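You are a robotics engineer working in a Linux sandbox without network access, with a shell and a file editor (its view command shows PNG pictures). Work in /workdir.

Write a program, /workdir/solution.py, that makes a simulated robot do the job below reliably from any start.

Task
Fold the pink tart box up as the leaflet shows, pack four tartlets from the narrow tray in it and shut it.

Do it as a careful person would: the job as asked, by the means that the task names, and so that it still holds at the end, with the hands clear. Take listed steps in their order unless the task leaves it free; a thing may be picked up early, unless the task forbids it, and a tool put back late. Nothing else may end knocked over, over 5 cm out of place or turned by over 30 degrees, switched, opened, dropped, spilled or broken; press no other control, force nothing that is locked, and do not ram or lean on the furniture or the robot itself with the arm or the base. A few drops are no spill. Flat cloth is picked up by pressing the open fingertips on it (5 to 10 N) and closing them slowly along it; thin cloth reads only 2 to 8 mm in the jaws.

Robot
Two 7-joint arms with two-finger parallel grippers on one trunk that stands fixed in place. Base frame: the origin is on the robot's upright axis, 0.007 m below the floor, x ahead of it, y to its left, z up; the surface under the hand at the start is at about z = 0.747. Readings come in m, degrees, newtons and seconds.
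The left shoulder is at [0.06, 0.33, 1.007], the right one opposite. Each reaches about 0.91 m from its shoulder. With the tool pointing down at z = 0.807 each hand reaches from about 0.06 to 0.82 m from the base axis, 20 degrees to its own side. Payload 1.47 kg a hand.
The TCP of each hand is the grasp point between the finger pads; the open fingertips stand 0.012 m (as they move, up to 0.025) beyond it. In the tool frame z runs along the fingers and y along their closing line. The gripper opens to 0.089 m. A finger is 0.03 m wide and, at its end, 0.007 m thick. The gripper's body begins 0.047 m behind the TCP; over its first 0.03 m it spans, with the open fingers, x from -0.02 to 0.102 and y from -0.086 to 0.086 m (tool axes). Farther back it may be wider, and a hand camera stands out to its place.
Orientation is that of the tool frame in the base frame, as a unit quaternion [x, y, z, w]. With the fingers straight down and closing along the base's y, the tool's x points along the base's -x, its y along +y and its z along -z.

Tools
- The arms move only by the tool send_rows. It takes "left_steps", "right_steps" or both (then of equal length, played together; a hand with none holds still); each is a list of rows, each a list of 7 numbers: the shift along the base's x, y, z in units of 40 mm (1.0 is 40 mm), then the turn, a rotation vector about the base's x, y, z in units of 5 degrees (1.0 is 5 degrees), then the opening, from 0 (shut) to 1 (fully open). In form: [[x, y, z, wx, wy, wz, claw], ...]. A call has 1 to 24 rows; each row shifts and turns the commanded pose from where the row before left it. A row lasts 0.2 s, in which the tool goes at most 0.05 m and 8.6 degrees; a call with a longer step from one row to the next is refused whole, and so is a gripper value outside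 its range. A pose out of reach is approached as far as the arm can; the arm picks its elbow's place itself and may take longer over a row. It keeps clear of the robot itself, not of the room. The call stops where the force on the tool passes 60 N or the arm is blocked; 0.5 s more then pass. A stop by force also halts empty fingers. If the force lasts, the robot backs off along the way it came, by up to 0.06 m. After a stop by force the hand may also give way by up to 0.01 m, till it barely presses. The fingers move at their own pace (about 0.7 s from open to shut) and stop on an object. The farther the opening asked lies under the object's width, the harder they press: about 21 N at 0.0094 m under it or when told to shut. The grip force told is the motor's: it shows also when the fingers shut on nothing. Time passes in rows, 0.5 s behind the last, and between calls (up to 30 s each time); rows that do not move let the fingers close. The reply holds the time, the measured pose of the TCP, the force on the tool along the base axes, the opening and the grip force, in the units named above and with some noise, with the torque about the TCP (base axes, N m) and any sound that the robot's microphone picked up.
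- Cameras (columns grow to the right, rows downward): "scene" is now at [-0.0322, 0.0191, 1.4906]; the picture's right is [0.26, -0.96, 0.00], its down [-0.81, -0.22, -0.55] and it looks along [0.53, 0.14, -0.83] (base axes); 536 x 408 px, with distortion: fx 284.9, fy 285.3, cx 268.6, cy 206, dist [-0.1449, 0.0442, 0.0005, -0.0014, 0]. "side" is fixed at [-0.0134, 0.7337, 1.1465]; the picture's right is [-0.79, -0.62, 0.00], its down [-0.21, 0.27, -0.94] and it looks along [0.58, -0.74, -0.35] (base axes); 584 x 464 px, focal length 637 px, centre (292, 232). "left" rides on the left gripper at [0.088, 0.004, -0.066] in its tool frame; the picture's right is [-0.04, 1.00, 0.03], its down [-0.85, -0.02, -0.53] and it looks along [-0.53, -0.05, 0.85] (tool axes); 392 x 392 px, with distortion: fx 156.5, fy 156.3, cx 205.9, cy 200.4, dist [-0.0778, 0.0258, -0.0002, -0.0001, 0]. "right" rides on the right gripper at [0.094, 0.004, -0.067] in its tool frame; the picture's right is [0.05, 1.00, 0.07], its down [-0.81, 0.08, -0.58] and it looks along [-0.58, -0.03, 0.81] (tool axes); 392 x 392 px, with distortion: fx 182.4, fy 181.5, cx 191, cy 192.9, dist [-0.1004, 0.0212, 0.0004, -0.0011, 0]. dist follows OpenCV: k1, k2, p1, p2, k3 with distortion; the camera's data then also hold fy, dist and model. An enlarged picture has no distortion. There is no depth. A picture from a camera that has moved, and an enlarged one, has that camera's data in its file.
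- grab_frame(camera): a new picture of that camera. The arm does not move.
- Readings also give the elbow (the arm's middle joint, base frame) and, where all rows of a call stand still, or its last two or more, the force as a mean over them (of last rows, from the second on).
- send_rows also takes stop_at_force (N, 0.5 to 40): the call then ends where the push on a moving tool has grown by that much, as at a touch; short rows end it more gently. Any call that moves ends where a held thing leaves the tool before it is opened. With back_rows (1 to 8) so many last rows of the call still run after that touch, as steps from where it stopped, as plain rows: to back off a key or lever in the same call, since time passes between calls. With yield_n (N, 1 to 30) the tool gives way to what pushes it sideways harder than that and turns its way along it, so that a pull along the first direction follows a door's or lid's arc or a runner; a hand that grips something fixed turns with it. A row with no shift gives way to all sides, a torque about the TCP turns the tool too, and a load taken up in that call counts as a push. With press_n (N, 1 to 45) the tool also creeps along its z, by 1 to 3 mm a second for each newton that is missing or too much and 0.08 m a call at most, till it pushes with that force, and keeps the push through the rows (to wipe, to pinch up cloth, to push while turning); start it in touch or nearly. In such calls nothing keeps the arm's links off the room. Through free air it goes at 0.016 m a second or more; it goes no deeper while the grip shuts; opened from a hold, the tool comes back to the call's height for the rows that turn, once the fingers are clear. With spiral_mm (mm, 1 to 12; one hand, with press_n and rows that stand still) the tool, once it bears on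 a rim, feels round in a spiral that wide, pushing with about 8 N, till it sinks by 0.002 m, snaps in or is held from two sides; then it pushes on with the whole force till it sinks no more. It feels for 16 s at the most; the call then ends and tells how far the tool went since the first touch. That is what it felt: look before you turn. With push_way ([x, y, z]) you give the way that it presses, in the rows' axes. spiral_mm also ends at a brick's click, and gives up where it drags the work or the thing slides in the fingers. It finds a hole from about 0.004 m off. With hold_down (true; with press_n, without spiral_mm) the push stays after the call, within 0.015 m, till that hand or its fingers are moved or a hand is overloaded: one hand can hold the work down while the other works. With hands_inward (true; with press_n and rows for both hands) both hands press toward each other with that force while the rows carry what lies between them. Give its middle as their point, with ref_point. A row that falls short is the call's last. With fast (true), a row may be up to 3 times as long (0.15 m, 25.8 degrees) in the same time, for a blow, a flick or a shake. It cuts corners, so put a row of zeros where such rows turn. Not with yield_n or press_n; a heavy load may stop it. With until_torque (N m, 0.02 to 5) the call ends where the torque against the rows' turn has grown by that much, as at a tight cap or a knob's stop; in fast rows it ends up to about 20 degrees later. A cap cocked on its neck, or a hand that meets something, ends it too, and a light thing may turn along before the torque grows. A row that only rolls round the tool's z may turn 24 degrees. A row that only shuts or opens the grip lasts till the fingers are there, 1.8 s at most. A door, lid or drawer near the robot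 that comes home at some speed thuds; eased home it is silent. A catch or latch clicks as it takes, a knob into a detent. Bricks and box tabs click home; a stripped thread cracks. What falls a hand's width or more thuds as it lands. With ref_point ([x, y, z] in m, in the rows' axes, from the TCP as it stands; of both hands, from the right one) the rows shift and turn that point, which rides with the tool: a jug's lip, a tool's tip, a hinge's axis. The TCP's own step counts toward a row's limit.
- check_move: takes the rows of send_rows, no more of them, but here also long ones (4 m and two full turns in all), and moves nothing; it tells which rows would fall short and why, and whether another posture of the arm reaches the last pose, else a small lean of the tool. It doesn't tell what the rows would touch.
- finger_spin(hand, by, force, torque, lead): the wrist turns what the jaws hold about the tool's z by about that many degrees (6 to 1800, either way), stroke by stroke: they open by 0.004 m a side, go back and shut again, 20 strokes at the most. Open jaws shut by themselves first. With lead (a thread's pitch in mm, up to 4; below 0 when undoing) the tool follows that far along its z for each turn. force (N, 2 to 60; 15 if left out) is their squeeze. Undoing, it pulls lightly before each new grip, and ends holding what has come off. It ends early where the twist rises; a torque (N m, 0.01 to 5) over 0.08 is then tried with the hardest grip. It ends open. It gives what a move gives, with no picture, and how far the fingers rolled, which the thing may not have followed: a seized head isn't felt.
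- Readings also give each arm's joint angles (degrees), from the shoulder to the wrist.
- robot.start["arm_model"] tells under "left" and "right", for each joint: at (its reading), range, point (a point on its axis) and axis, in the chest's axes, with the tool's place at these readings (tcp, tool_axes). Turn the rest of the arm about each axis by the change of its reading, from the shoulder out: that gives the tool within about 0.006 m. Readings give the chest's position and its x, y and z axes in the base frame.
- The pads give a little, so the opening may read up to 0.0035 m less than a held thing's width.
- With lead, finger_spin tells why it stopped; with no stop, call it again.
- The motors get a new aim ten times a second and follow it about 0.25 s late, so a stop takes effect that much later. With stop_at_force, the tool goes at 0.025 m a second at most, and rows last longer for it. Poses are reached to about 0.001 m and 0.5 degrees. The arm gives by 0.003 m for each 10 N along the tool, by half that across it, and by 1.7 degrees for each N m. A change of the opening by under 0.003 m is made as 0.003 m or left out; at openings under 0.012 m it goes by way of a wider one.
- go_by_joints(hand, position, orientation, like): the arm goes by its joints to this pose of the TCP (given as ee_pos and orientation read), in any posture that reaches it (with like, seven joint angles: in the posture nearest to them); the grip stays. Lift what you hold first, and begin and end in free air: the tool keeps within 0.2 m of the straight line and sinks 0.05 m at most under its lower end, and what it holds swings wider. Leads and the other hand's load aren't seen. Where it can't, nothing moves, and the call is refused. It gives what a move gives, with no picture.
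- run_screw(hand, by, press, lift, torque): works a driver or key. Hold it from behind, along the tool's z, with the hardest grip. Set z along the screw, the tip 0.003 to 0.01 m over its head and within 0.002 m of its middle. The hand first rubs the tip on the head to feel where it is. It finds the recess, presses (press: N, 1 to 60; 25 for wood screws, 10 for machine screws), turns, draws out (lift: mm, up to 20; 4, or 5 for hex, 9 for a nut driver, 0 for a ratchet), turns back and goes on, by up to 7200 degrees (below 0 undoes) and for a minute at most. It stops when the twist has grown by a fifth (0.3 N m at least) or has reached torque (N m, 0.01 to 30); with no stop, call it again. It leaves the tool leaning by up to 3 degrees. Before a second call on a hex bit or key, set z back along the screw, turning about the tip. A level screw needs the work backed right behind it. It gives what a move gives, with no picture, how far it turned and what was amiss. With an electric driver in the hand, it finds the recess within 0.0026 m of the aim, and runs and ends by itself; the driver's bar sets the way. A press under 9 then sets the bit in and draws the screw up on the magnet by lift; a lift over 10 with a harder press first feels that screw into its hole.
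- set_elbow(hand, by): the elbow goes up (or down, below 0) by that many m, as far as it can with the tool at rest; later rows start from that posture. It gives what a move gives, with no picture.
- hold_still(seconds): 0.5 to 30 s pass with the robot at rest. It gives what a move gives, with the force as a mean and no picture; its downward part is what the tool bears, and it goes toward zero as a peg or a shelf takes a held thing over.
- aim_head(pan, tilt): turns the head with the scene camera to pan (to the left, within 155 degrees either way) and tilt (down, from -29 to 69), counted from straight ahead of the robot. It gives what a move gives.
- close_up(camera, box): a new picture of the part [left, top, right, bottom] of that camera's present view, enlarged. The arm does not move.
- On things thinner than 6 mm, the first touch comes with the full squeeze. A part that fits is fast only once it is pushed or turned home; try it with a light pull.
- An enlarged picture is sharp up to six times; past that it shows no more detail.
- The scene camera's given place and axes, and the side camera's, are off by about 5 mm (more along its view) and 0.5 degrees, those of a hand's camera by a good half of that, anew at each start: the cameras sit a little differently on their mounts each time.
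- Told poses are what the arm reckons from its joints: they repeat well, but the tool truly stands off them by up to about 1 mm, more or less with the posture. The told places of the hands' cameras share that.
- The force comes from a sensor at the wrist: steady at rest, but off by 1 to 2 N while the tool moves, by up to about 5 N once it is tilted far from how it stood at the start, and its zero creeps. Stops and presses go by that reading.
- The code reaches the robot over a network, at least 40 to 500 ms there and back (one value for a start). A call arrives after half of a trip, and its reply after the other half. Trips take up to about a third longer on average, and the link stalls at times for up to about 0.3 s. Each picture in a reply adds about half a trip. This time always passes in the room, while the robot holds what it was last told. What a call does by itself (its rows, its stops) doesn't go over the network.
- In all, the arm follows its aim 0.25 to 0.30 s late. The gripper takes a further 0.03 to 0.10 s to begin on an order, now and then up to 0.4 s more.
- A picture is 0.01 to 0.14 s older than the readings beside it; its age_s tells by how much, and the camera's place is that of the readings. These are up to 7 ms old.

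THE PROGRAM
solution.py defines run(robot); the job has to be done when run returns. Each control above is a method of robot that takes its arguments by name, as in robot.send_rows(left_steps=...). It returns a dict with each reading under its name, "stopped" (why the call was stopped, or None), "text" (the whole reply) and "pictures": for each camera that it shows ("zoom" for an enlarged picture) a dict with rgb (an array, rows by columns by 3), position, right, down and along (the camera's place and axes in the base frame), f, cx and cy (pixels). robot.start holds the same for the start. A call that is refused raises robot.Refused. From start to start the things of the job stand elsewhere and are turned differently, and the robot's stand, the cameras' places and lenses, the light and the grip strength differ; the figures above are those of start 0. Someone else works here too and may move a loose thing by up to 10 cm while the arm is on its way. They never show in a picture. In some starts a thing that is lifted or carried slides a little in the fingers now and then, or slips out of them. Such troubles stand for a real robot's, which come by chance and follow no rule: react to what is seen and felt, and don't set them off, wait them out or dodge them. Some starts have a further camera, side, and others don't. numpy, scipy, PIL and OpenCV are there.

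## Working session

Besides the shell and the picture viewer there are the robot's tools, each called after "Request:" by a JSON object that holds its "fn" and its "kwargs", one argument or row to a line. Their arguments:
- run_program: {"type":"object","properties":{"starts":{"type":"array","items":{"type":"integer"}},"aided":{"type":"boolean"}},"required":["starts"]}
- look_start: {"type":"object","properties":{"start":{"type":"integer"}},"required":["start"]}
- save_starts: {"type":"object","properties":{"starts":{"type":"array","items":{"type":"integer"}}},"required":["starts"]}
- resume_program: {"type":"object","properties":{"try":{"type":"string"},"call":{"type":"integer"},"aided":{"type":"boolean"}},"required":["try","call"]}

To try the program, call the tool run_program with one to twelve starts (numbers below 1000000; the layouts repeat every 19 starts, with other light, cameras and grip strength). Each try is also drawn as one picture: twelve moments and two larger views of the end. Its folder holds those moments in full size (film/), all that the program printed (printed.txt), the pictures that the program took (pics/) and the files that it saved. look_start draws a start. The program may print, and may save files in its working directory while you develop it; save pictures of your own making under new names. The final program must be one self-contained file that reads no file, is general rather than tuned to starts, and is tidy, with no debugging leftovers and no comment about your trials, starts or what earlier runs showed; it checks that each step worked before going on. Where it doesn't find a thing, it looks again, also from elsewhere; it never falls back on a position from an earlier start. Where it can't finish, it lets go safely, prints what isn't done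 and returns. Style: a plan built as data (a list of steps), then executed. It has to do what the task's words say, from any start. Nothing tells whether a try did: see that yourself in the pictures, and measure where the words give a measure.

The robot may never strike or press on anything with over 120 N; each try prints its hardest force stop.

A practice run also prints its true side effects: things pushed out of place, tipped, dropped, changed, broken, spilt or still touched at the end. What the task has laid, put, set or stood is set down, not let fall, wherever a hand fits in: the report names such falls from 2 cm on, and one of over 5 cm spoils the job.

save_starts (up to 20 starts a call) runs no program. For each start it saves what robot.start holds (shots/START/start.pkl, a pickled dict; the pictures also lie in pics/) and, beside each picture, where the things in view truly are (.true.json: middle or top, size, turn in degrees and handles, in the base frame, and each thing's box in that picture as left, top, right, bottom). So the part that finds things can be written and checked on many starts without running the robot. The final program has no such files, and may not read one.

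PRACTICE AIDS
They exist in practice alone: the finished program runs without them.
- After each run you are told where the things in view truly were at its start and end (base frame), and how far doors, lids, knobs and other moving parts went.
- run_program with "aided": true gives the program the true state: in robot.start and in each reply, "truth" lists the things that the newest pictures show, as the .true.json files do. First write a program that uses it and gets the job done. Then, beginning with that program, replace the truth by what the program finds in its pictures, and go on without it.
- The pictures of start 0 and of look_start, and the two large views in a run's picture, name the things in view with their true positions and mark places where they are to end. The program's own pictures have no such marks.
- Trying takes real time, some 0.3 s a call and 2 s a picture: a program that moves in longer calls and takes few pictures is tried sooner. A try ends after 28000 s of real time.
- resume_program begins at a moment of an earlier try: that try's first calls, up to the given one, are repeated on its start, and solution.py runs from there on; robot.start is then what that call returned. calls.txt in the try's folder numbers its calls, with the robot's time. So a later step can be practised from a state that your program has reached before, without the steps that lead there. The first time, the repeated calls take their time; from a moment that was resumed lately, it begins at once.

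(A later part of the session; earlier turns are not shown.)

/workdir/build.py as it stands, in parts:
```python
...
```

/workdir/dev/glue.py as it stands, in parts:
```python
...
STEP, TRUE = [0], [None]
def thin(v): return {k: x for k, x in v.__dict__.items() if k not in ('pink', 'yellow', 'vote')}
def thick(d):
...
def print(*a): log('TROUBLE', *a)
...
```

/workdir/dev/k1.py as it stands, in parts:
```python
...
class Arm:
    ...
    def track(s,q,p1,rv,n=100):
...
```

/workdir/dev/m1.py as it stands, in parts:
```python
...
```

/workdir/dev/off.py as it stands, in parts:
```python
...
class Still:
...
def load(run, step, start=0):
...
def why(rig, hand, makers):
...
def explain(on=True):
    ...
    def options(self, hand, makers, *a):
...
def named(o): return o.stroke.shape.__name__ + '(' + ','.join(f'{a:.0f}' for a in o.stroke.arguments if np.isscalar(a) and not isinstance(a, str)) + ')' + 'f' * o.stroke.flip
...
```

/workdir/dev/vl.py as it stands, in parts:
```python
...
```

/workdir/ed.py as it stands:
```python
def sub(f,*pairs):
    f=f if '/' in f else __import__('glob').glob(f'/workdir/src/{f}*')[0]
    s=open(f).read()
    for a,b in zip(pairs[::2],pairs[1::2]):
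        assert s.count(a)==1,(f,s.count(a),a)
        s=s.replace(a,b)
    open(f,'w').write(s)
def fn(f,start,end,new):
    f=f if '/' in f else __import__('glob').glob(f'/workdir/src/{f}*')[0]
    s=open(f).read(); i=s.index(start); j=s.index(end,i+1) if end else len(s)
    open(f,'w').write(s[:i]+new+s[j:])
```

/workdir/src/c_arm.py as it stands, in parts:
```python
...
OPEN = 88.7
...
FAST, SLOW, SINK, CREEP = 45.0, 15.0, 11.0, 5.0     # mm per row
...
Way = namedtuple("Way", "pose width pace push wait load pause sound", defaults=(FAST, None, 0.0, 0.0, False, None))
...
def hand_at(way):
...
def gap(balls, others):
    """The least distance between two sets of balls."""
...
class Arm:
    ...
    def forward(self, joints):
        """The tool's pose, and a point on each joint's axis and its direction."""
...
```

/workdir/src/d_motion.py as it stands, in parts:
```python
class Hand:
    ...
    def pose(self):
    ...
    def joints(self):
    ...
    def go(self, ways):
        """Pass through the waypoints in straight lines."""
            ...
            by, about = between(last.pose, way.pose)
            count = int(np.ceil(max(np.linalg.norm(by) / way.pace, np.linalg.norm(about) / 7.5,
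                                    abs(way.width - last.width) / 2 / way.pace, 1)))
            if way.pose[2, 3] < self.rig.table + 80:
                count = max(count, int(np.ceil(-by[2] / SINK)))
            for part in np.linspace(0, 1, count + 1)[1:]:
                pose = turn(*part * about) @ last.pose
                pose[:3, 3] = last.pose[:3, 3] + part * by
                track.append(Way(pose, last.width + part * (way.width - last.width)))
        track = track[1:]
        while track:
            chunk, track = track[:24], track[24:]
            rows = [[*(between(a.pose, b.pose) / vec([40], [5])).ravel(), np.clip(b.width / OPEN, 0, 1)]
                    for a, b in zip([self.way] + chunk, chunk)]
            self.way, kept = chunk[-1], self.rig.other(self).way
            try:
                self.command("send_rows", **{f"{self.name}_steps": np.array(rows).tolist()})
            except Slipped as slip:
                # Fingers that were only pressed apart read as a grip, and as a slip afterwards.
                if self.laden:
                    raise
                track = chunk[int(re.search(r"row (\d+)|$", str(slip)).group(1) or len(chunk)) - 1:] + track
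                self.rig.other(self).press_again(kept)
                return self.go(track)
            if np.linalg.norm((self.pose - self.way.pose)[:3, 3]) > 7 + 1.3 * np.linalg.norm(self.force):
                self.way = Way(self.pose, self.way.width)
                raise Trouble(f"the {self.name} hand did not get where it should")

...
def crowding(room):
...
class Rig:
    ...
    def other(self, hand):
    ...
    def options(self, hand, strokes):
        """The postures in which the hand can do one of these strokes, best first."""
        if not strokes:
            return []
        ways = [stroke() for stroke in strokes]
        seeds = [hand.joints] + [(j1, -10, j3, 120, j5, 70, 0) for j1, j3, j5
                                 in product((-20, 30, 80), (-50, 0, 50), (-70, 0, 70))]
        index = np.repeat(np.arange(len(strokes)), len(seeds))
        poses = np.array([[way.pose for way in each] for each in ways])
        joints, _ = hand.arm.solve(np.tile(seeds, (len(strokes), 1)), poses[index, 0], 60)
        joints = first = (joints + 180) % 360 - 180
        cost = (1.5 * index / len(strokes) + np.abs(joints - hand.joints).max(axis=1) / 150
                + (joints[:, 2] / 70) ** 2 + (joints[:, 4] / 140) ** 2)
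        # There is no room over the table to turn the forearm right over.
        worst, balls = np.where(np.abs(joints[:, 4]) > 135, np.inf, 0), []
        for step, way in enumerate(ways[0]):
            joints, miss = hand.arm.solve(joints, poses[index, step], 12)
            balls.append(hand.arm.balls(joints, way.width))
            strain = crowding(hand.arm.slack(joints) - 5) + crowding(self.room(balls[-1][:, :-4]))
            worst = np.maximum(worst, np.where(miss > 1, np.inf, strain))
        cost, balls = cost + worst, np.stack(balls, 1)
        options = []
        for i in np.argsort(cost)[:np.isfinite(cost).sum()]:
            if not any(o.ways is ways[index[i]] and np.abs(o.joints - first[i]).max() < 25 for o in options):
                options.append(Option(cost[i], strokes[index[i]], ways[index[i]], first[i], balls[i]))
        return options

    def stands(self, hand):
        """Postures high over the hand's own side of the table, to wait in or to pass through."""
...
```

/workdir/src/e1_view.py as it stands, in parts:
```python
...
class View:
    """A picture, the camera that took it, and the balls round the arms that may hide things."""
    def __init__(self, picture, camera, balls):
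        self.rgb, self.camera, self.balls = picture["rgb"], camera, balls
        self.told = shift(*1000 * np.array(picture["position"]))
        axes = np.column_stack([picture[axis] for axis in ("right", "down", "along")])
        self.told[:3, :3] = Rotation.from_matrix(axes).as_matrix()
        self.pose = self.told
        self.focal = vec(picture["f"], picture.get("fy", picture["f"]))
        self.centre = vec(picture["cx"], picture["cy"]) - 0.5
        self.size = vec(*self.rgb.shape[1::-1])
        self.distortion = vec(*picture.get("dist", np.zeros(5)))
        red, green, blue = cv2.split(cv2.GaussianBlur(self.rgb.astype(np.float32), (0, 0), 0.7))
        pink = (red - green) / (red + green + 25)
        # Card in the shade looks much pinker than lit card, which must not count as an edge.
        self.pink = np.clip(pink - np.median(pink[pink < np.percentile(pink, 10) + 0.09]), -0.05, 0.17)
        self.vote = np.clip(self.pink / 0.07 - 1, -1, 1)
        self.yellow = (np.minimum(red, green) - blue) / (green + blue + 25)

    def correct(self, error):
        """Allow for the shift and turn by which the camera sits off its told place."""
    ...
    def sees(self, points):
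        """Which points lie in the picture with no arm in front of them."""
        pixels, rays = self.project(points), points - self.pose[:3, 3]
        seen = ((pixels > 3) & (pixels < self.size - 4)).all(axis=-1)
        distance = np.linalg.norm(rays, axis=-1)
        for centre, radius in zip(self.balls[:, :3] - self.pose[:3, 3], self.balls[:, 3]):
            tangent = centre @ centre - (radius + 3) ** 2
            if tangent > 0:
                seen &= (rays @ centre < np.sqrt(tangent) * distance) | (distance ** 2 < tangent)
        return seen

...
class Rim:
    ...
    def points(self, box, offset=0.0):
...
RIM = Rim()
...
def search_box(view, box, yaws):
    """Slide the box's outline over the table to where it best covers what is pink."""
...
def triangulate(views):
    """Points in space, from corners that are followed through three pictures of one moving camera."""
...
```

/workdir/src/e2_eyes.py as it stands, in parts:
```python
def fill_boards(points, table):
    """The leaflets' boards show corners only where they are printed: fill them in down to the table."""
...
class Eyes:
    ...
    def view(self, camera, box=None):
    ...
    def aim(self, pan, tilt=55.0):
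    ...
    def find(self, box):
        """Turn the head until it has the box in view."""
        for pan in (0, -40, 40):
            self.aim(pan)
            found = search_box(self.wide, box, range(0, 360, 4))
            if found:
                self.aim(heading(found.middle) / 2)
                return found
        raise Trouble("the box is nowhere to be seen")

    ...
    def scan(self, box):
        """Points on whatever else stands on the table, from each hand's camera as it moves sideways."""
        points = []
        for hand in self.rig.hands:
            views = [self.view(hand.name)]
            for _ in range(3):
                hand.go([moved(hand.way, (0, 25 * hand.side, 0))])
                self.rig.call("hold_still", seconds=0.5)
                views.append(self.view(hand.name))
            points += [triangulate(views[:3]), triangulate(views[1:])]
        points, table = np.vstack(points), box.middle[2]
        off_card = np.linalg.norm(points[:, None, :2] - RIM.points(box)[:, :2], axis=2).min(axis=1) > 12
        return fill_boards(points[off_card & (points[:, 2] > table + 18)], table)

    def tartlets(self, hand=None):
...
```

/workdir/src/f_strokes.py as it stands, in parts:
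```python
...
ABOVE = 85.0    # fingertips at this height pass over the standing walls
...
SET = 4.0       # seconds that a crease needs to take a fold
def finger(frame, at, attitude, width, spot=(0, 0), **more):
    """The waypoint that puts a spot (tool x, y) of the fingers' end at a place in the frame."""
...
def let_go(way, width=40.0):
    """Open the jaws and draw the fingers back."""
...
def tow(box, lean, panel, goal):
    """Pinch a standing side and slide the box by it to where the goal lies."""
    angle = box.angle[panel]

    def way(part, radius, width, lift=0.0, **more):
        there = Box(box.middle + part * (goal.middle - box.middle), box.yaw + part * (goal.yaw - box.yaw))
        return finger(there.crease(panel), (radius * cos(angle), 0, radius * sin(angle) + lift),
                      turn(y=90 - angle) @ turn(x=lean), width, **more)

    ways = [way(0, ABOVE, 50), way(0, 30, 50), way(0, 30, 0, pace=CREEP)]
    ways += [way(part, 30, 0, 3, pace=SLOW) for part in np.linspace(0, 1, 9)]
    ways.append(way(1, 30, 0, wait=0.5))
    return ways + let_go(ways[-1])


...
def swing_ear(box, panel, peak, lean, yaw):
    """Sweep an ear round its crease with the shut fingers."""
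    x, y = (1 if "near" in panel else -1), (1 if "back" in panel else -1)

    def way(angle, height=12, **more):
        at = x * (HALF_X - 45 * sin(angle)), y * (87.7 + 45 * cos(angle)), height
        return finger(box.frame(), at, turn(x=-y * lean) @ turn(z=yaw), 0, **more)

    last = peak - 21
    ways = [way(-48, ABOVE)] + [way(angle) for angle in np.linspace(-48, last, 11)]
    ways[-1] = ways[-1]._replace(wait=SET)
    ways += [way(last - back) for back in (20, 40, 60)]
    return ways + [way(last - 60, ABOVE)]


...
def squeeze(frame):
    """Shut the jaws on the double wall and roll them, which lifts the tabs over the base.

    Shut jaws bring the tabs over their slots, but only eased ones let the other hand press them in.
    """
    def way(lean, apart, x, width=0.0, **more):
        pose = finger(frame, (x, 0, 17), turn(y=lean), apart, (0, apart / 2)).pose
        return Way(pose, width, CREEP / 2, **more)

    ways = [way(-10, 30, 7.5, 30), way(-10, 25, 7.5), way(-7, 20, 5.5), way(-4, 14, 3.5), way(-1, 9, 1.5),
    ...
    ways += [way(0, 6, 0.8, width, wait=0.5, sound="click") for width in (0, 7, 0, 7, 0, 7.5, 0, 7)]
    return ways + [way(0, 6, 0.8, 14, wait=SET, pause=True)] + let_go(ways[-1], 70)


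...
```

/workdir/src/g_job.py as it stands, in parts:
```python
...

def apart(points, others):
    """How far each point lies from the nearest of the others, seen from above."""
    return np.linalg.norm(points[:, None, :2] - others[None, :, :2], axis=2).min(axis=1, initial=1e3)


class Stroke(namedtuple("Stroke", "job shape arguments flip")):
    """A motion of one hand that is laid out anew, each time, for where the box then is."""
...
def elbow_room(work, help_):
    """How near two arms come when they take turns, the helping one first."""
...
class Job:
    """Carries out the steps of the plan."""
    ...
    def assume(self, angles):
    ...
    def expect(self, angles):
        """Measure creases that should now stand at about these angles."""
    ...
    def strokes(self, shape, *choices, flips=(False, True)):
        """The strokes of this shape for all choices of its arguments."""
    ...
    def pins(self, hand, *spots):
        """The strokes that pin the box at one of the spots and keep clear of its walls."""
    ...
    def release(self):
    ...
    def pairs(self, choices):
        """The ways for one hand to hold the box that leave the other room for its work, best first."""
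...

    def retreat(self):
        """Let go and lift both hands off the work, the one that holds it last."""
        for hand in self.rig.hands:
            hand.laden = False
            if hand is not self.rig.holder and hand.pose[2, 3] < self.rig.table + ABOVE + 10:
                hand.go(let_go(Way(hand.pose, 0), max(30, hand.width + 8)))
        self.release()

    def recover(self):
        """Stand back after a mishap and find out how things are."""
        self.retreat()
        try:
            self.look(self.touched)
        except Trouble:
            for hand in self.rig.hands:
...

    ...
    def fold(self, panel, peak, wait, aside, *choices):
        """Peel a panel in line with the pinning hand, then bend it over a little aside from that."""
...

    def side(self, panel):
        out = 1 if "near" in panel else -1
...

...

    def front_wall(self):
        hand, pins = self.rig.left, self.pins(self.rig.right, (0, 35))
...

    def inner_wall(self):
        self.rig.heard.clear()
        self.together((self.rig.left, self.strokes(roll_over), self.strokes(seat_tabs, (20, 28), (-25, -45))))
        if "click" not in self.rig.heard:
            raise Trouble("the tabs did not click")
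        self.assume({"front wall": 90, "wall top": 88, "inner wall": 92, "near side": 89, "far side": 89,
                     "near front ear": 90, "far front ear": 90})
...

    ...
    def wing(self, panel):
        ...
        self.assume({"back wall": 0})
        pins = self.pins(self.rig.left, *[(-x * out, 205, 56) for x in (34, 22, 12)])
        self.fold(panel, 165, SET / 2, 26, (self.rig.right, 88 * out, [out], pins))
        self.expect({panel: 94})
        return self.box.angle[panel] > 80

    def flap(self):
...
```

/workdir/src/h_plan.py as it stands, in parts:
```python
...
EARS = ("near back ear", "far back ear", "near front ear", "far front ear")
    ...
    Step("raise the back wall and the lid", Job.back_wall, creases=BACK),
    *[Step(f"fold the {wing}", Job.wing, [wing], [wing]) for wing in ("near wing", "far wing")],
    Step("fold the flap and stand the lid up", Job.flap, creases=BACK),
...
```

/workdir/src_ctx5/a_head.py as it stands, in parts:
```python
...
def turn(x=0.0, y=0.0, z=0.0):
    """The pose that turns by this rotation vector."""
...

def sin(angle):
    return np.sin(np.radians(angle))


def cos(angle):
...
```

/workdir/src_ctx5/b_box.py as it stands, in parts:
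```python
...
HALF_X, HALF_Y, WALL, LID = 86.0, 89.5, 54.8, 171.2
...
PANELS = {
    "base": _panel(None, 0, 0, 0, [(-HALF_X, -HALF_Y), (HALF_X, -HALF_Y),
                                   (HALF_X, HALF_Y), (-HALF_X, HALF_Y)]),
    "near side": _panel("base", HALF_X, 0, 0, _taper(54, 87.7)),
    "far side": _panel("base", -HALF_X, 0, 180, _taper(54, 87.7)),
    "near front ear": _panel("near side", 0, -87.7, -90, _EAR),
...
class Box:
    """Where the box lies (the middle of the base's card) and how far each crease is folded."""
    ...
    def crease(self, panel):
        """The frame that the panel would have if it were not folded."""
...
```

```bash
cd /workdir && cat dev/off.py; python3 dev/m1.py 91:23 91:29 91:41 91:27 >/dev/null
```

```text
"""offline helpers: exec the sources with a kinematic fake robot"""
import glob, pickle, builtins, time
exec(''.join(open(f).read() for f in sorted(glob.glob('/workdir/src/*.py'))))
np.set_printoptions(precision=1, suppress=True, linewidth=200)
log = print
class Fake:
    Refused = RuntimeError
    def __init__(s, n=0):
        s.start = pickle.load(open(f'/workdir/shots/{n}/start.pkl', 'rb')); s.r = dict(s.start); s.t = 0; s.trail = []
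        s.arm = {h: Arm(s.start['arm_model'][h], np.round(s.start['chest position'], 3)) for h in ('left', 'right')}
    def put(s, h, q):
        T = s.arm[h].forward(q[None])[0][0]
        s.r = dict(s.r, stopped=None, text='', **{h + '_joint angles': q, h + '_ee_pos': T[:3, 3] / 1000, h + '_orientation': Rotation.from_matrix(T[:3, :3]).as_quat()})
    def send_rows(s, **kw):
        for h in ('left', 'right'):
            for row in kw.get(h + '_steps', []):
                q = np.array(s.r[h + '_joint angles'], float); T = s.arm[h].forward(q[None])[0][0]
                G = turn(*5 * np.array(row[3:6])) @ T; G[:3, 3] = T[:3, 3] + 40 * np.array(row[:3])
                s.put(h, s.arm[h].solve(q[None], G, 20)[0][0]); s.r[h + '_gripper_width'] = row[6] * OPEN / 1000; s.t += .2
        return s.r
    def go_by_joints(s, hand, like, **kw): s.put(hand, np.array(like)); s.t += 2.5; return s.r
    def hold_still(s, seconds): s.t += seconds; return s.r
Hand.perform = lambda self, ways: self.go(ways)

class Still:
    def __init__(s, rig): s.rig = rig
    def follow(s, box, unsure=(), learn=False): return box
    def tartlets(s, hand=None): return s.job.tartlets
def load(run, step, start=0):
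    global Eyes
    st = pickle.load(open(f'/workdir/runs/{run:03d}_start{start}/s{step:02d}.pkl', 'rb')); f = Fake(start % 19); keep, Eyes = Eyes, Still
    job = Job(f); Eyes = keep; rig = job.rig; f.r.update(st.get('reply', {})); rig.reply = f.r; job.eyes.job = job
    job.box = Box(*st['box'][:2]); job.box.angle = st['box'][2]; job.__dict__.update(st['job']); rig.__dict__.update(st['rig'])
    if 'tray' not in st['job']: job.tray = job.tartlets = job.tartlets[:4]; job.nearest = min(job.nearest + 15, 505)
    rig.left.way, rig.right.way = [Way(*w) for w in st['ways']]
    if st['held']: H = st['held']; rig.holder, job.hold, job.way_out = getattr(rig, H[0]), H[1] and H[1][0] in globals() and Stroke(job, globals()[H[1][0]], *H[1][1:]), [Way(*w) for w in H[2]]
    return job, rig, f
def worst(a, b):
    d = np.linalg.norm(a[..., :, None, :3] - b[..., None, :, :3], axis=-1) - a[..., :, None, 3] - b[..., None, :, 3]
    return round(float(d.min())), [int(i) for i in np.unravel_index(d.argmin(), d.shape)]
def why(rig, hand, makers):
    for k, make in enumerate(makers):
        for flip in [getattr(make, 'flip', '')] * (k < 6):
            ways = make()
            q = np.array([hand.joints] + [(j1, -10, j3, 120, j5, 70, 0) for j1, j3, j5 in product((-20, 30, 80), (-50, 0, 50), (-70, 0, 70))], float)
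            q = (hand.arm.solve(q, ways[0].pose, 60)[0] + 180) % 360 - 180; V = []
            for w in ways:
                q, miss = hand.arm.solve(q, w.pose, 12); b = hand.arm.balls(q, w.width)[:, 2:-4]; x, y, z, r = np.moveaxis(b, -1, 0)
                V.append([np.where(miss > 1, -miss, 99), hand.arm.slack(q) - 5, (z - r - rig.table).min(1), (y - r - rig.wall).min(1), (np.hypot(x + 60, y) - 90 - r).min(1), gap(b, rig.things)])
            V = np.array(V); m = V.min(0); i = m.min(0).argmax()
            print('      ', hand.name, k, flip, *[f'{n}={m[j, i]:.0f}@{V[:, j, i].argmin()}' for j, n in enumerate('reach slack table wall mast things'.split()) if m[j, i] < 15])
def explain(on=True):
    keep = Rig.options
    def options(self, hand, makers, *a):
        o = keep(self, hand, makers, *a); self.asked = getattr(self, 'asked', [])[-7:] + [(hand, makers, len(o))]; return o
    Rig.options = options
def named(o): return o.stroke.shape.__name__ + '(' + ','.join(f'{a:.0f}' for a in o.stroke.arguments if np.isscalar(a) and not isinstance(a, str)) + ')' + 'f' * o.stroke.flip
def paired(pairs):
    pairs = [(h, w, p) for h, ws, p in pairs for w in ws]; costs = np.array([w.cost + p.cost + crowding(elbow_room(w, p)) for h, w, p in pairs])
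    if len(pairs) and np.isfinite(costs.min()): h, w, p = pairs[costs.argmin()]; log(f'pairs {costs.min():.1f}', h.name, named(w), named(p), 'gap', elbow_room(w, p).round())
    elif len(pairs):
        h, w, p = max(pairs, key=lambda q: elbow_room(*q[1:])); H, W = ([o.balls[part] for part in turns(o.ways)] for o in (p, w)); O = [b for q in zip(H, W) for b in q]
        log('pairs none', h.name, named(w), named(p), [worst(m, r[-1]) for r, m in zip(O, O[1:])])
```

View /workdir/v/m.png

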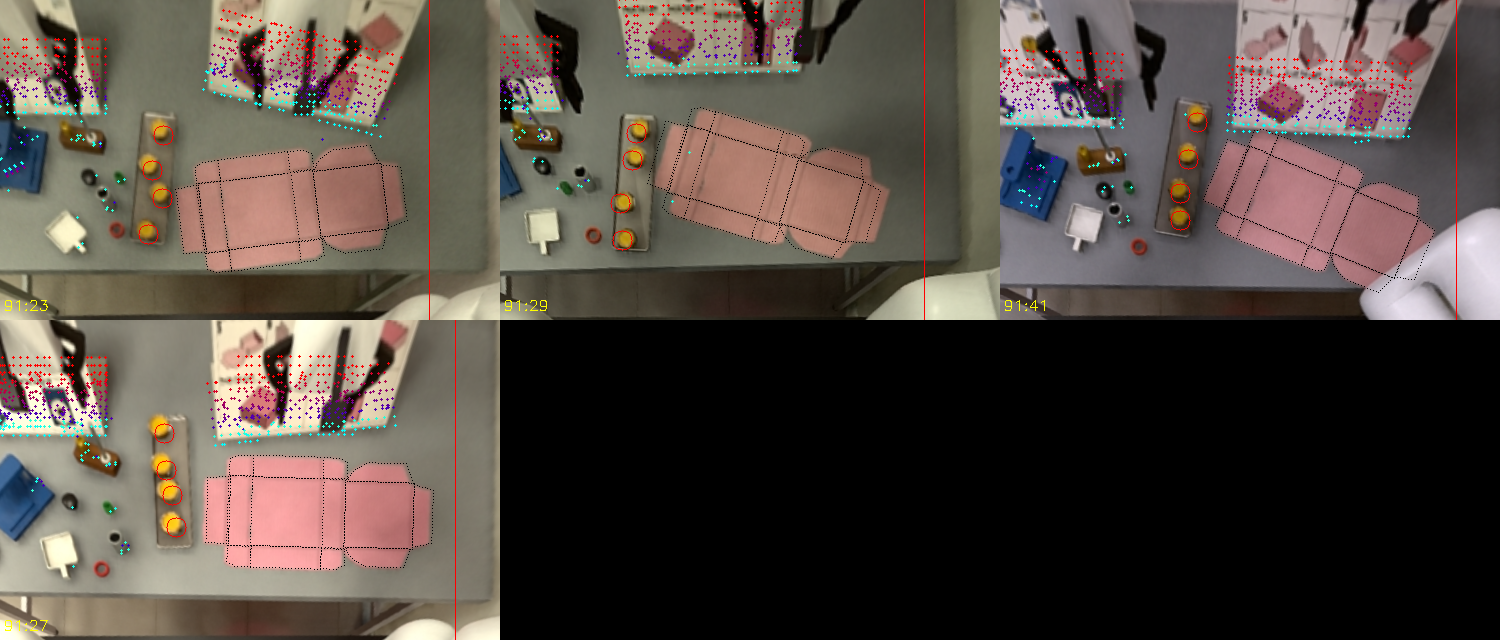

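```bash
cd /workdir && cat dev/rescan.py; cat dev/m1.py; python3 dev/p1.py 91 23 12 12
```

```text
"""redo the scan of saved runs with the present code and patch their states: rescan.py run:start ..."""
exec(open('/workdir/dev/vl.py').read())
import json
for a in sys.argv[1:]:
    r,s=map(int,a.split(':')); d=f'/workdir/runs/{r:03d}_start{s}'; job,rig,f=load(r,0,s); st=pickle.load(open(d+'/s00.pkl','rb')); P=[]
    for k,h in ((1,'left'),(2,'right')):
        V=[]
        for p in sorted(glob.glob(f'{d}/pics/*_{h}.png'))[3:7]:
            j=json.load(open(p[:-3]+'json')); j['rgb']=np.array(Image.open(p).convert('RGB')); V.append(View(j,k,np.zeros((0,4))).correct(st['eyes']['errors'][k]))
        P+=[triangulate(V[:3]),triangulate(V[1:])]
    P=np.vstack(P); t=job.box.middle[2]; P=P[(apart(P,RIM.points(job.box))>12)&(P[:,2]>t+18)]
    A=fill_boards(P,t); print(a,len(P),len(job.around),len(A))
    for f in glob.glob(d+'/s??.pkl'):
        st=pickle.load(open(f,'rb')); st['job']['around']=A[apart(A,job.tartlets)>35]; st['rig']['things']=np.vstack([as_balls(st['job']['around'],4),as_balls(st['job']['tartlets']-15*UP,27)]); pickle.dump(st,open(f,'wb'))
"""top view of what a survey found: m1.py run:start ..."""
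exec(open('/workdir/dev/vl.py').read())
ims=[]
for a in sys.argv[1:]:
    r,s,*k=map(int,a.split(':')); job,rig,f=load(r,k[0] if k else 0,s); st=pickle.load(open(f'/workdir/runs/{r:03d}_start{s}/s00.pkl','rb')); v=thick(st['wide'])
    x,y=np.mgrid[950:150:-2.5,550:-700:-2.5]; g=np.stack([x,y,0*x+rig.table],-1); im=sample(v.rgb,v.project(g),0)
    px=lambda p:(int((550-p[1])/2.5),int((950-p[0])/2.5))
    for p in sorted(job.around.tolist(),key=lambda p:-p[2]): h=float(p[2]-rig.table)/250; cv2.circle(im,px(p),1,(255*h,255*(h<.2),255*(1-h)),-1)
    for p in job.tartlets: cv2.circle(im,px(p),10,(255,0,0))
    for p in RIM.points(job.box): cv2.circle(im,px(p),0,(0,0,0))
    cv2.putText(im,a,(3,310),0,.5,(255,255,0)); cv2.line(im,px((0,rig.wall)),px((990,rig.wall)),(255,0,0)); ims.append(im)
ims+=[0*im]*(-len(ims)%3); Image.fromarray(np.vstack([np.hstack(ims[i:i+3]) for i in range(0,len(ims),3)])).save('v/m.png')
    pairs 11.4 right peel(88,1,8) pin(-40,-34,205,56) gap 20.0
    pairs 11.9 right peel(88,1,8) pin(-40,-34,205,56) gap 20.0
12 fold the near wing TROUBLE the hands do not both fit at the box
     right fold_up 0 21
       right 0 False slack=1@1
       right 1 True slack=-3@1 wall=-2@0
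     right fold_up 0 21
       right 0 False slack=1@1
       right 1 True slack=-3@1 wall=-2@0
     right fold_up 0 21
       right 0 False slack=1@1
       right 1 True slack=-3@1 wall=-2@0
     right fold_up 0 21
       right 0 False slack=1@1
       right 1 True slack=-3@1 wall=-2@0
23 [442. -55.] 182 12:FAIL (24s)
```

```bash
cd /workdir && python3 - <<'E'
exec(open('/workdir/dev/off.py').read())
job,rig,f=load(91,3,29); a=rig.right.arm
T,P,A=a.forward(np.zeros((1,7))); print(P[0].round(),A[0].round(2),T[0][:3,3],a.low,a.high,sep='\n')
o=rig.options(rig.right,job.strokes(swing_ear,['near back ear'],[150],(0,14,26),(0,90,45,-45)))
for x in o[:8]: print(named(x),round(x.cost,1),x.joints.round())
E
```

```text
[[  60. -330. 1007.]
 [  60. -330. 1007.]
 [  60. -330. 1300.]
 [ 113. -330. 1300.]
 [  35. -330. 1642.]
 [  35. -330. 1642.]
 [ -41. -330. 1739.]]
[[ 0.  0.  1.]
 [ 0.  1.  0.]
 [-0. -0.  1.]
 [ 0.  1. -0.]
 [ 0.  0.  1.]
 [ 0.  1. -0.]
 [-0.  0.  1.]]
[ -40.9 -329.9 1889.3]
[-175. -116. -175.   18. -175.  -70. -175.]
[175. 118. 175. 168. 175. 150. 175.]
swing_ear(150,26,-45) 8.5 [  43.   14.  -64.  143. -133.  -53. -105.]
```

```bash
cd /workdir && cp -r src src_ctx9 && python3 - <<'E'
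from ed import *
sub('d_','''                track.append(Way(pose, last.width + part * (way.width - last.width)))''',
'''                track.append(way._replace(pose=pose, width=last.width + part * (way.width - last.width)))''',
'''                return self.go(track)''','''                return self.go([way for way in track if way.sound not in self.rig.heard])''',
"np.abs(joints[:, 4]) > 135","np.abs(joints[:, 4]) > 110")
sub('f_','''way(0, 6, 0.8, 14, wait=SET, pause=True)]''','''way(0, 6, 0.8, 14, wait=SET, sound="click", pause=True)]''',
'''    angle = box.angle[panel]

    def way(part, radius, width, lift=0.0, **more):
        there = Box(box.middle + part * (goal.middle - box.middle), box.yaw + part * (goal.yaw - box.yaw))
        return finger(there.crease(panel), (radius * cos(angle), 0, radius * sin(angle) + lift),
                      turn(y=90 - angle) @ turn(x=lean), width, **more)

    ways = [way(0, ABOVE, 50), way(0, 30, 50), way(0, 30, 0, pace=CREEP)]
    ways += [way(part, 30, 0, 3, pace=SLOW) for part in np.linspace(0, 1, 9)]
''','''    def way(part, height, width, **more):
        there = Box(box.middle + part * (goal.middle - box.middle), box.yaw + part * (goal.yaw - box.yaw))
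        return finger(there.crease(panel), (0, 0, height), turn(x=lean), width, **more)

    ways = [way(0, ABOVE, 50), way(0, 30, 50), way(0, 30, 0, pace=CREEP)]
    ways += [way(part, 33, 0, pace=SLOW) for part in np.linspace(0, 1, 9)]
''',
'''    def way(angle, height=12, **more):
        at = x * (HALF_X - 45 * sin(angle)), y * (87.7 + 45 * cos(angle)), height
''','''    def way(angle, height=12, radius=45, **more):
        at = x * (HALF_X - radius * sin(angle)), y * (87.7 + radius * cos(angle)), height
''',
'''    ways = [way(-48, ABOVE)] + [way(angle) for angle in np.linspace(-48, last, 11)]''',
'''    ways = [way(-55, ABOVE, 56), way(-55, 12, 56)] + [way(angle) for angle in np.linspace(-30, last, 10)]''')
fn('g_','    def side(self, panel):','    def front_wall(self):','''    def stands(self, panel, angle, least):
        """Whether a panel has taken its fold. Its angle is then better known than pictures could tell."""
        self.expect({panel: angle})
        if self.box.angle[panel] > least:
            self.assume({panel: angle})
        return self.box.angle[panel] > least

    def side(self, panel):
        out = 1 if "near" in panel else -1
        self.fold(panel, 157, 1.5 * SET, 40, *[
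            (hand, 0, [-out * hand.side], self.pins(self.rig.other(hand), (-56 * out, 0, OPEN, 90 * out * hand.side)))
            for hand in self.rig.hands])
        self.assume({ear: self.box.angle[ear] or -12 for ear in PANELS if PANELS[ear].parent == panel})
        return self.stands(panel, 85, 68)

    def ear(self, panel):
        left, right = self.rig.hands
        side = PANELS[panel].parent
        if not self.stands(side, 85, 62) and not self.side(side):
            return False
        sweeps = self.strokes(swing_ear, [panel], [150], (0, 14, 26), (0, 90, 45, -45))
        if "back" in panel:
            self.together((right, sweeps, self.pins(left, (0, -60))), (left, sweeps, self.pins(right, (0, 290))))
        else:
            self.together((left, sweeps, self.pins(right, (0, 35))))
        return self.stands(panel, 85, 45)

''')
sub('g_','''        self.rig.heard.clear()
        self.together((self.rig.left, self.strokes(roll_over), self.strokes(seat_tabs, (20, 28), (-25, -45))))
''','''        if "click" not in self.rig.heard:
            self.together((self.rig.left, self.strokes(roll_over), self.strokes(seat_tabs, (20, 28), (-25, -45))))
''',
'''        pins = self.pins(self.rig.left, *[(-x * out, 205, 56) for x in (34, 22, 12)])
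        self.fold(panel, 165, SET / 2, 26, (self.rig.right, 88 * out, [out], pins))
        self.expect({panel: 94})
        return self.box.angle[panel] > 80
''','''        spots = [(-x * out, 205, 56) for x in (34, 22, 12)]
        self.fold(panel, 165, SET / 2, 26, *[(hand, 88 * out, [-out * hand.side], self.pins(self.rig.other(hand), *spots))
                                            for hand in self.rig.hands])
        return self.stands(panel, 92, 75)
''')
sub('h_','("near wing", "far wing")','("far wing", "near wing")')
E
cat > dev/k2.py <<'E'
"""feasibility map: k2.py names..."""
import sys,os
exec(open('/workdir/dev/off.py').read())
log=lambda *a:0
def paired(p): pass
job,rig,f=load(91,3,29); rig.things=np.zeros((0,4)); rig.wall=-530; z=job.box.middle[2]
S={'ns':('side',['near side'],{}),'fs':('side',['far side'],{'near side':85})}
A={'near side':85,'far side':85}
for k,e in zip(('nbe','fbe','nfe','ffe'),EARS): S[k]=('ear',[e],dict(A)); A[e]=85
S['fw']=('front_wall',[],dict(A)); A.update({'front wall':33,'inner wall':55}); S['iw']=('inner_wall',[],dict(A)); A.update({'front wall':90,'wall top':88,'inner wall':92})
S['bw']=('back_wall',[],dict(A)); A['flap']=35; S['fwing']=('wing',['far wing'],dict(A)); A['far wing']=92; S['nwing']=('wing',['near wing'],dict(A)); A['near wing']=92
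S['flap']=('flap',[],dict(A)); A.update({'back wall':31,'flap':55}); S['shut']=('shut',[],dict(A))
def together(s,*ch):
    P=s.pairs(ch)
    if not P: R.append('--'); return
    h,ws,p=P[0]; R.append(f"{p.cost+min(w.cost+crowding(elbow_room(w,p)) for w in ws):.0f}{h.name[0]}")
Job.together=together
exec(os.environ.get('X',''))
XS=eval(os.environ.get('XS','(370,400,430,460,500,550,600)')); YS=eval(os.environ.get('YS','(40,-40,-110,-180,-250)')); YAW=float(os.environ.get('YAW',182))
for n in sys.argv[1:]:
    act,args,ang=S[n]; print(n,'y=',YS)
    for x in XS:
        row=[]
        for y in YS:
            job.box=Box((x,y,z),YAW); job.assume(ang); R=[]; rig.wall=min(-530,y-420); rig.heard=[]
            try: getattr(job,act)(*args)
            except Trouble: pass
            row.append('/'.join(R))
        print(' ',x,*row,flush=True)
E
export OMP_NUM_THREADS=1 OPENBLAS_NUM_THREADS=1; (python3 dev/k2.py nbe fbe nfe ffe iw fw shut > v/k1.txt 2>&1 &  python3 dev/k2.py nwing fwing bw flap > v/k2.txt 2>&1; wait); cat v/k1.txt v/k2.txt
```

```text
nbe y= (40, -40, -110, -180, -250)
  370 5l 4l 5l 6l --
  400 3l 3l 4l 4l --
  430 2l 2l 3l 2l 7r
  460 1l 1l 2l 6l 6r
  500 1l 1l 2l 5r 4r
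  550 1l 1l 2l 3r 2r
  600 1l 1l 2r 2r 2r
fbe y= (40, -40, -110, -180, -250)
  370 5l 4l 5r 4r 3r
  400 3l 3l 3r 3r 2r
  430 2l 2l 2r 2r 2r
  460 1l 3r 2r 2r 2r
  500 1l 3r 2r 2r 2r
  550 4r 4r 2r 2r 2r
  600 5r 4r 2r 2r 2r
nfe y= (40, -40, -110, -180, -250)
  370 -- 9l 8l 7l 6l
  400 12l 8l 7l 6l 5l
  430 9l 7l 5l 5l 4l
  460 8l 6l 4l 3l 3l
  500 7l 5l 3l 3l 3l
  550 5l 3l 3l 3l 3l
  600 4l 7l 3l 3l 3l
ffe y= (40, -40, -110, -180, -250)
  370 5l 5l 6l 6l 6l
  400 4l 4l 5l 5l 5l
  430 4l 3l 5l 4l 4l
  460 4l 5l 4l 3l 3l
  500 4l 7l 4l 3l 3l
  550 4l 7l 3l 3l 3l
  600 4l 4l 4l 5l --
iw y= (40, -40, -110, -180, -250)
  370 12l 11l -- -- --
  400 12l 10l 10l -- --
  430 9l 9l 9l 10l 10l
  460 7l 7l 8l 8l 8l
  500 11l 8l 10l 7l --
  550 10l 9l 11l 7l --
  600 10l 6l 6l -- --
fw y= (40, -40, -110, -180, -250)
  370 8l/9l 7l/11l 6l/10l 6l/11l 5l/9l
  400 4l/8l 4l/8l 5l/9l 4l/9l 3l/8l
  430 5l/7l 3l/6l 3l/7l 3l/7l 2l/7l
  460 5l/6l 3l/6l 3l/6l 1l/5l 1l/7l
  500 3l/7l 2l/5l 1l/4l 1l/4l 1l/--
  550 2l/5l 5l/5l 2l/4l 4l/5l 1l/--
  600 2l/5l 3l/6l 3l/5l 5l/-- 1l/--
shut y= (40, -40, -110, -180, -250)
  370 12r -- -- -- --
  400 8r 9r -- -- --
  430 8r 9r -- -- --
  460 6r 7r -- -- --
  500 -- 3r -- -- --
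  550 4r -- -- -- --
  600 2r -- -- -- --
nwing y= (40, -40, -110, -180, -250)
  370 --/-- --/-- --/-- --/-- --/--
  400 --/-- --/-- --/-- --/-- --/--
  430 --/-- --/-- --/-- --/-- --/--
  460 10r/13r 13r/-- 10r/-- 10r/10r --/--
  500 8r/9r 9r/9r 8r/9r --/-- --/--
  550 6r/7r 7r/7r 9r/10r --/-- --/--
  600 5r/5r 5r/6r --/-- --/-- --/--
fwing y= (40, -40, -110, -180, -250)
  370 2r/3r 2r/3r 2r/3r 2r/2r 2r/2r
  400 2r/2r 2r/2r 2r/2r 2r/2r 5r/5r
  430 2r/2r 2r/2r 2r/2r 2r/2r --/--
  460 2r/2r 2r/2r 2r/2r 2r/2r --/--
  500 2r/2r 2r/2r 2r/2r 2r/2r --/--
  550 2r/2r 2r/2r 2r/2r --/-- --/--
  600 6r/5r 2r/2r 4r/5r --/-- --/--
bw y= (40, -40, -110, -180, -250)
  370 6r/8r 4r/6r --/-- --/-- --/--
  400 4r/6r 3r/5r --/-- --/-- --/--
  430 2r/4r 2r/3r --/-- --/-- --/--
  460 3r/4r 2r/2r --/-- --/-- --/--
  500 --/-- 1r/2r --/-- --/-- --/--
  550 --/-- 2r/2r --/-- --/-- --/--
  600 --/-- 2r/2r --/-- --/-- --/--
flap y= (40, -40, -110, -180, -250)
  370 8r 6r -- -- --
  400 6r 5r -- -- --
  430 4r 4r -- -- --
  460 4r 2r -- -- --
  500 -- 2r -- -- --
  550 -- 3r -- -- --
  600 -- 2r -- -- --
```

```bash
cd /workdir && export OMP_NUM_THREADS=1 OPENBLAS_NUM_THREADS=1; cat > /tmp/dbg.py <<'E'
explain(); exec(open('/workdir/dev/off.py').read().split('def named')[1].join(['def named',''])); log=print
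_t=Job.together
def tg(s,*ch):
    for c in ch:
        rig.asked=[]; _t(s,c)
        for h,m,n in rig.asked:
            print('    ',h.name,m and m[0].shape.__name__,len(m),n); why(rig,h,m) if n<3 else 0
Job.together=tg
E
X="exec(open('/tmp/dbg.py').read())" XS='(500,)' YS='(40,)' python3 dev/k2.py flap shut;  X="exec(open('/tmp/dbg.py').read())" XS='(430,)' YS='(-40,)' python3 dev/k2.py nwing
```

```text
flap y= (40,)
pairs 1.7 right raise_wall(226,48,1) pin(-20,0,-30) gap 59.0
     right raise_wall 4 7
     left pin 6 33
  500 2r
shut y= (40,)
     right lead_lid 4 8
     left tuck_flap 1 0
       left 0 False slack=-1@9 things=-12@3
  500 --
nwing y= (-40,)
pairs none left peel(88,-1,8) pin(30,-12,205,56)f [(-25, [30, 23, 19])]
     left peel 2 5
     right pin 10 48
     right peel 2 0
       right 0 False slack=10@34
       right 1 True slack=-7@33
pairs none left fold_up(88,26,-1,165,2) pin(30,-12,205,56)f [(-27, [13, 27, 23])]
     left fold_up 2 6
     right pin 10 48
     right fold_up 2 0
       right 0 False slack=-7@1 mast=-3@0
       right 1 True slack=-9@1
  430 --/--/--/--
```

```bash
cd /workdir && python3 - <<'E'
from ed import *
sub('g_','''        spots = [(-x * out, 205, 56) for x in (34, 22, 12)]
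        self.fold(panel, 165, SET / 2, 26, *[(hand, 88 * out, [-out * hand.side], self.pins(self.rig.other(hand), *spots))
                                            for hand in self.rig.hands])
''','''        self.fold(panel, 165, SET / 2, 26, *[
            (hand, along * out, [-out * hand.side], self.pins(self.rig.other(hand), *[(-x * out, y, 56) for x in (34, 22, 12)]))
            for hand, along, y in zip(self.rig.hands, (100, 88), (271, 205))])
''')
sub('dev/k2.py',"rig.things=np.zeros((0,4));","job.around=job.tartlets=np.zeros((0,3)); rig.things=np.zeros((0,4));")
E
export OMP_NUM_THREADS=1 OPENBLAS_NUM_THREADS=1; (python3 dev/k2.py iw fw shut > v/k1.txt 2>&1 &  python3 dev/k2.py nwing bw > v/k2.txt 2>&1; wait); cat v/k1.txt v/k2.txt
```

```text
iw y= (40, -40, -110, -180, -250)
  370 11l 11l -- -- --
  400 9l 9l 10l -- --
  430 7l 8l 9l 10l 10l
  460 7l 7l 8l 8l 8l
  500 7l 6l 7l 7l --
  550 7l 6l 6l 7l --
  600 7l 6l 6l -- --
fw y= (40, -40, -110, -180, -250)
  370 6l/9l 7l/11l 6l/10l 6l/11l 5l/9l
  400 4l/8l 4l/8l 5l/9l 4l/9l 3l/8l
  430 3l/7l 3l/6l 3l/7l 3l/7l 2l/7l
  460 3l/6l 3l/6l 1l/5l 1l/5l 1l/7l
  500 3l/6l 2l/5l 1l/4l 1l/4l 1l/--
  550 2l/5l 1l/4l 1l/4l 1l/5l 1l/--
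  600 2l/5l 1l/4l 1l/4l 1l/-- 1l/--
shut y= (40, -40, -110, -180, -250)
  370 9r 9r -- -- --
  400 7r 7r -- -- --
  430 4r 5r -- -- --
  460 2r 2r -- -- --
  500 1r 2r -- -- --
  550 2r 2r -- -- --
  600 2r 2r -- -- --
nwing y= (40, -40, -110, -180, -250)
  370 9l/9l 9l/8l --/8l --/14l --/--
  400 8l/8l 8l/7l --/8l --/-- --/--
  430 7l/7l 7l/6l --/7l --/-- --/--
  460 6l/6l 7l/6l 10r/7l 10r/10r --/--
  500 7l/6l 6l/6l 8r/9r --/-- --/--
  550 6r/6l 7l/6l 9r/10r --/-- --/--
  600 5r/5r 5r/6r --/-- --/-- --/--
bw y= (40, -40, -110, -180, -250)
  370 6r/8r 4r/6r --/-- --/-- --/--
  400 4r/6r 3r/5r --/-- --/-- --/--
  430 2r/4r 2r/3r --/-- --/-- --/--
  460 2r/2r 2r/2r --/-- --/-- --/--
  500 2r/2r 1r/2r --/-- --/-- --/--
  550 1r/1r 1r/1r --/-- --/-- --/--
  600 1r/1r 1r/1r --/-- --/-- --/--
```

```bash
cd /workdir && cat dev/vl.py | head -12; cat > dev/sp.py <<'E'
exec(open('/workdir/dev/vl.py').read())
import json
for a in sys.argv[1:]:
    r,s=map(int,a.split(':')); d=f'/workdir/runs/{r:03d}_start{s}'; job,rig,f=load(r,0,s); st=pickle.load(open(d+'/s00.pkl','rb')); P=[]
    for k,h in ((1,'left'),(2,'right')):
        V=[]
        for p in sorted(glob.glob(f'{d}/pics/*_{h}.png'))[3:7]:
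            j=json.load(open(p[:-3]+'json')); j['rgb']=np.array(Image.open(p).convert('RGB')); V.append(View(j,k,np.zeros((0,4))).correct(st['eyes']['errors'][k]))
        P+=[triangulate(V[:3]),triangulate(V[1:])]
    P=np.vstack(P); t=job.box.middle[2]; P=P[(apart(P,RIM.points(job.box))>12)&(P[:,2]>t+18)]
    D=np.linalg.norm(P[:,None]-P[None],axis=2); n=(D<25).sum(1)-1; near=apart(P,RIM.points(job.box))<130
    print(a,len(P),'few',(n<2).sum(),[(*(p-(0,0,t)).round().astype(int).tolist(),int(k)) for p,k in zip(P[near&(n<2)],n[near&(n<2)])][:7])
E
python3 dev/sp.py 79:0 81:20 81:21 81:22 81:25 81:26 81:28 81:32 81:33 91:23 91:24 91:27 91:29 91:30 91:34 91:35 91:36 91:41 | tr -d ','
```

```text
"""offline look replay helpers"""
exec(open('/workdir/dev/off.py').read())
import sys
from PIL import Image
G=open('/workdir/dev/glue.py').read(); exec(G.split('class Spy')[0]); exec(G[G.index('def thick'):G.index('def record')]); log=print
def unpack(p): b=Box(*p[:2]); b.angle=dict(p[2]); return b
def look(run,n):
    f=run if n is None else glob.glob(f'/workdir/runs/{run}*/look{n:04d}.pkl')[0]
    d=pickle.load(open(f,'rb')); d['views']=[thick(v).correct(d['errors'][v['camera']]) for v in d['views']]
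    for k in ('guess','box','true'): d[k]=unpack(d[k])
    return d
def overlay(v,box,k=2,reach=3):
79:0 518 few 34 [(757 -185 149 1) (459 282 34 1) (509 283 18 1) (532 253 18 1) (780 -253 160 1) (749 -279 85 0) (743 -159 125 1)]
81:20 727 few 47 [(807 -243 81 1) (852 -3 56 1) (805 -123 26 1) (825 -187 89 1) (769 100 20 1) (801 -119 28 1) (678 76 22 0)]
81:21 524 few 71 [(794 -142 19 1) (742 -189 20 0) (792 -147 20 1) (649 137 25 0) (686 127 18 0)]
81:22 733 few 66 [(704 -256 159 1) (677 -168 114 0) (692 -245 149 1) (663 -217 93 0) (631 79 19 1) (636 84 37 1) (647 -379 68 1)]
81:25 797 few 20 [(375 47 20 0)]
81:26 360 few 41 [(818 -128 72 1) (606 281 27 1) (668 314 27 1) (796 34 100 0) (600 276 19 1) (870 -140 148 1) (672 305 34 1)]
81:28 686 few 50 [(628 18 35 1) (536 91 29 1) (623 29 38 1) (566 67 21 1) (568 59 20 1) (534 93 22 1)]
81:32 564 few 43 [(759 -130 65 1) (807 -189 125 1) (800 -130 146 1) (796 -190 114 1) (773 -218 67 0) (753 -126 68 1) (798 -128 147 1)]
81:33 623 few 50 [(712 -231 117 1) (582 86 24 1) (730 -244 144 1) (710 -229 119 1) (665 34 23 0) (714 -438 67 1) (492 66 20 0)]
91:23 645 few 59 [(434 145 20 1) (435 146 20 1) (555 180 20 1) (642 -313 18 0) (673 -387 86 1) (602 -256 54 0) (675 -389 88 1)]
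91:24 645 few 26 [(388 214 20 1) (647 1 27 1) (707 -19 84 1) (645 0 28 1)]
91:27 752 few 41 [(725 -349 67 1) (718 -216 81 0) (488 112 23 1) (695 -134 24 1) (735 -238 98 1) (581 110 22 0) (530 105 24 1)]
91:29 503 few 41 [(620 224 25 1) (449 117 24 0) (437 270 23 0) (567 231 18 0) (569 74 49 0) (610 227 34 1) (587 198 20 0)]
91:30 611 few 50 [(758 -136 19 1) (760 -202 21 0) (809 -92 103 1) (757 -80 20 0) (765 -141 20 1) (615 187 23 1) (669 192 19 1)]
91:34 577 few 57 [(443 145 26 1) (348 136 18 0) (438 148 21 1) (415 127 22 0) (596 78 34 0)]
91:35 599 few 27 [(456 189 20 0) (474 223 21 1) (675 15 18 0) (423 250 21 1)]
91:36 757 few 31 [(702 -248 24 0) (629 124 19 0) (658 -369 19 0)]
91:41 789 few 48 [(738 -163 198 1) (486 104 24 1) (721 -111 175 1) (648 -93 51 1) (639 -88 39 1) (756 -111 198 1) (645 -378 69 1)]
```

```bash
cd /workdir && grep -l thud runs/0[89]*/log.txt; python3 - <<'E'
from ed import *
sub('e1','''        self.vote = np.clip(self.pink / 0.07 - 1, -1, 1)
''','''        self.vote = np.clip(self.pink / 0.07 - 1, -1, 1)
        self.glare = cv2.dilate(((red > 250) & (self.pink < 0.07)).astype(np.uint8), np.ones((5, 5))) > 0
''','''        """Which points lie in the picture with no arm in front of them."""''',
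'''        """Which points lie in the picture, out of the glare and with no arm in front of them."""''',
'''        seen = ((pixels > 3) & (pixels < self.size - 4)).all(axis=-1)
''','''        column, row = np.moveaxis(np.clip(pixels, 0, self.size - 1).astype(int), -1, 0)
        seen = ((pixels > 3) & (pixels < self.size - 4)).all(axis=-1) & ~self.glare[row, column]
''')
sub('e2','''        """Turn the head until it has the box in view."""
        for pan in (0, -40, 40):
            self.aim(pan)
            found = search_box(self.wide, box, range(0, 360, 4))
''','''        """Look round with all cameras until one has the box in view, and turn the head that way."""
        for camera, pan in (("scene", 0), ("right", 0), ("left", 0), ("scene", -40), ("scene", 40)):
            self.aim(pan)
            found = search_box(self.view(camera), box, range(0, 360, 4))
''','''        off_card = np.linalg.norm(points[:, None, :2] - RIM.points(box)[:, :2], axis=2).min(axis=1) > 12
        return fill_boards(points[off_card & (points[:, 2] > table + 18)], table)
''','''        points = points[(apart(points, RIM.points(box)) > 12) & (points[:, 2] > table + 18)]
        repeated = (np.linalg.norm(points[:, None] - points, axis=2) < 18).sum(axis=1) > 1
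        return fill_boards(points[repeated], table)
''')
sub('g_','''def apart(points, others):
    """How far each point lies from the nearest of the others, seen from above."""
    return np.linalg.norm(points[:, None, :2] - others[None, :, :2], axis=2).min(axis=1, initial=1e3)


''','')
sub('a_','''def sin(angle):''','''def apart(points, others):
    """How far each point lies from the nearest of the others, seen from above."""
    return np.linalg.norm(points[:, None, :2] - others[None, :, :2], axis=2).min(axis=1, initial=1e3)


def sin(angle):''')
fn('g_','    def retreat(self):','    def recover(self):','''    def retreat(self):
        """Let go and lift both hands off the work: the freer one first, the one that holds it last."""
        def way_out(hand):
            return let_go(Way(hand.pose, 0), max(30, hand.width + 8))

        rig = self.rig
        for hand in sorted(rig.hands, key=lambda hand: -gap(hand_at(way_out(hand)[-1]), rig.other(hand).balls)):
            hand.laden = False
            if hand is not rig.holder and hand.pose[2, 3] < rig.table + ABOVE + 10:
                hand.go(way_out(hand))
        self.release()

''')
sub('dev/glue.py',"('pink', 'yellow', 'vote')","('pink', 'yellow', 'vote', 'glare')")
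sub('dev/rescan.py',"    A=fill_boards","    P=P[(np.linalg.norm(P[:,None]-P,axis=2)<18).sum(1)>1]; A=fill_boards")
E
export OMP_NUM_THREADS=1 OPENBLAS_NUM_THREADS=1
python3 dev/rescan.py 79:0 81:20 81:21 81:22 81:25 81:26 81:28 81:32 81:33 91:23 91:24 91:27 91:29 91:30 91:34 91:35 91:36 91:41 | tr '\n' ';'
(timeout 560 python3 dev/p1.py 81 79:0,20,21,22,25,26,28,32,33 > v/k1.txt 2>&1 & timeout 560 python3 dev/p1.py 91 23,24,27,29,30,34,35,36,41 > v/k2.txt 2>&1; wait); cat v/k1.txt v/k2.txt
```

```text
runs/081_start21/log.txt
79:0 500 611 587;81:20 695 708 851;81:21 476 710 790;81:22 684 758 783;81:25 772 764 818;81:26 326 501 520;81:28 610 763 761;81:32 528 820 781;81:33 596 709 779;91:23 286 892 736;91:24 629 604 638;91:27 695 876 784;91:29 474 562 587;91:30 580 777 792;91:34 540 738 730;91:35 572 573 589;91:36 728 785 840;91:41 765 787 852;0 [437. -48.] 199 2>452,-48,182 10>482,-28,182 (46s)
20 [ 572. -134.] 169 2>512,-174,182 10>512,-94,182 (53s)
21 [ 516. -158.] 163 2>486,-138,182 10>486,-38,182 (59s)
22 [ 450. -173.] 158 2>420,-233,182 4?>375,-213,182 10>420,-113,182 15>465,-153,182 (99s)
25 [ 346. -262.] 180 2>421,-282,182 10>436,-182,182 15>481,-202,182 (51s)
26 [546.  30.] 201 2>516,-50,182 10>501,-30,182 (49s)
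28 [ 417. -219.] 168 2>477,-239,182 10>492,-139,182 15>492,-179,182 (62s)
32 [ 511. -253.] 138 2>481,-113,182 10>481,-33,182 15>481,-53,182 (69s)
23 [421. -99.] 187 2>436,-159,182 10>436,-59,182 15>481,-99,182 (55s)
24 [ 409. -125.] 156 2>439,-125,182 10>484,-25,182 15>484,-65,182 (55s)
27 [ 470. -168.] 178 2>470,-188,182 10>485,-88,182 15>485,-128,182 (56s)
29 [512. -34.] 163 2>482,-94,182 10>482,-34,182 (48s)
30 [ 544. -110.] 162 2>484,-110,182 10>484,-30,182 (58s)
34 [ 413. -188.] 160 2>488,-228,182 10>488,-128,182 15>488,-148,182 (46s)
35 [408. -65.] 168 2>468,-105,182 10>483,-45,182 (51s)
36 [ 467. -128.] 186 2>467,-168,182 10>467,-48,182 15>482,-108,182 (78s)
41 [ 450. -174.] 158 2>405,-214,182 4?>375,-214,182 10>435,-114,178 15>465,-154,182 (109s)
```

```bash
cd /workdir && python3 build.py 0 20
```

```text
(no output)
```

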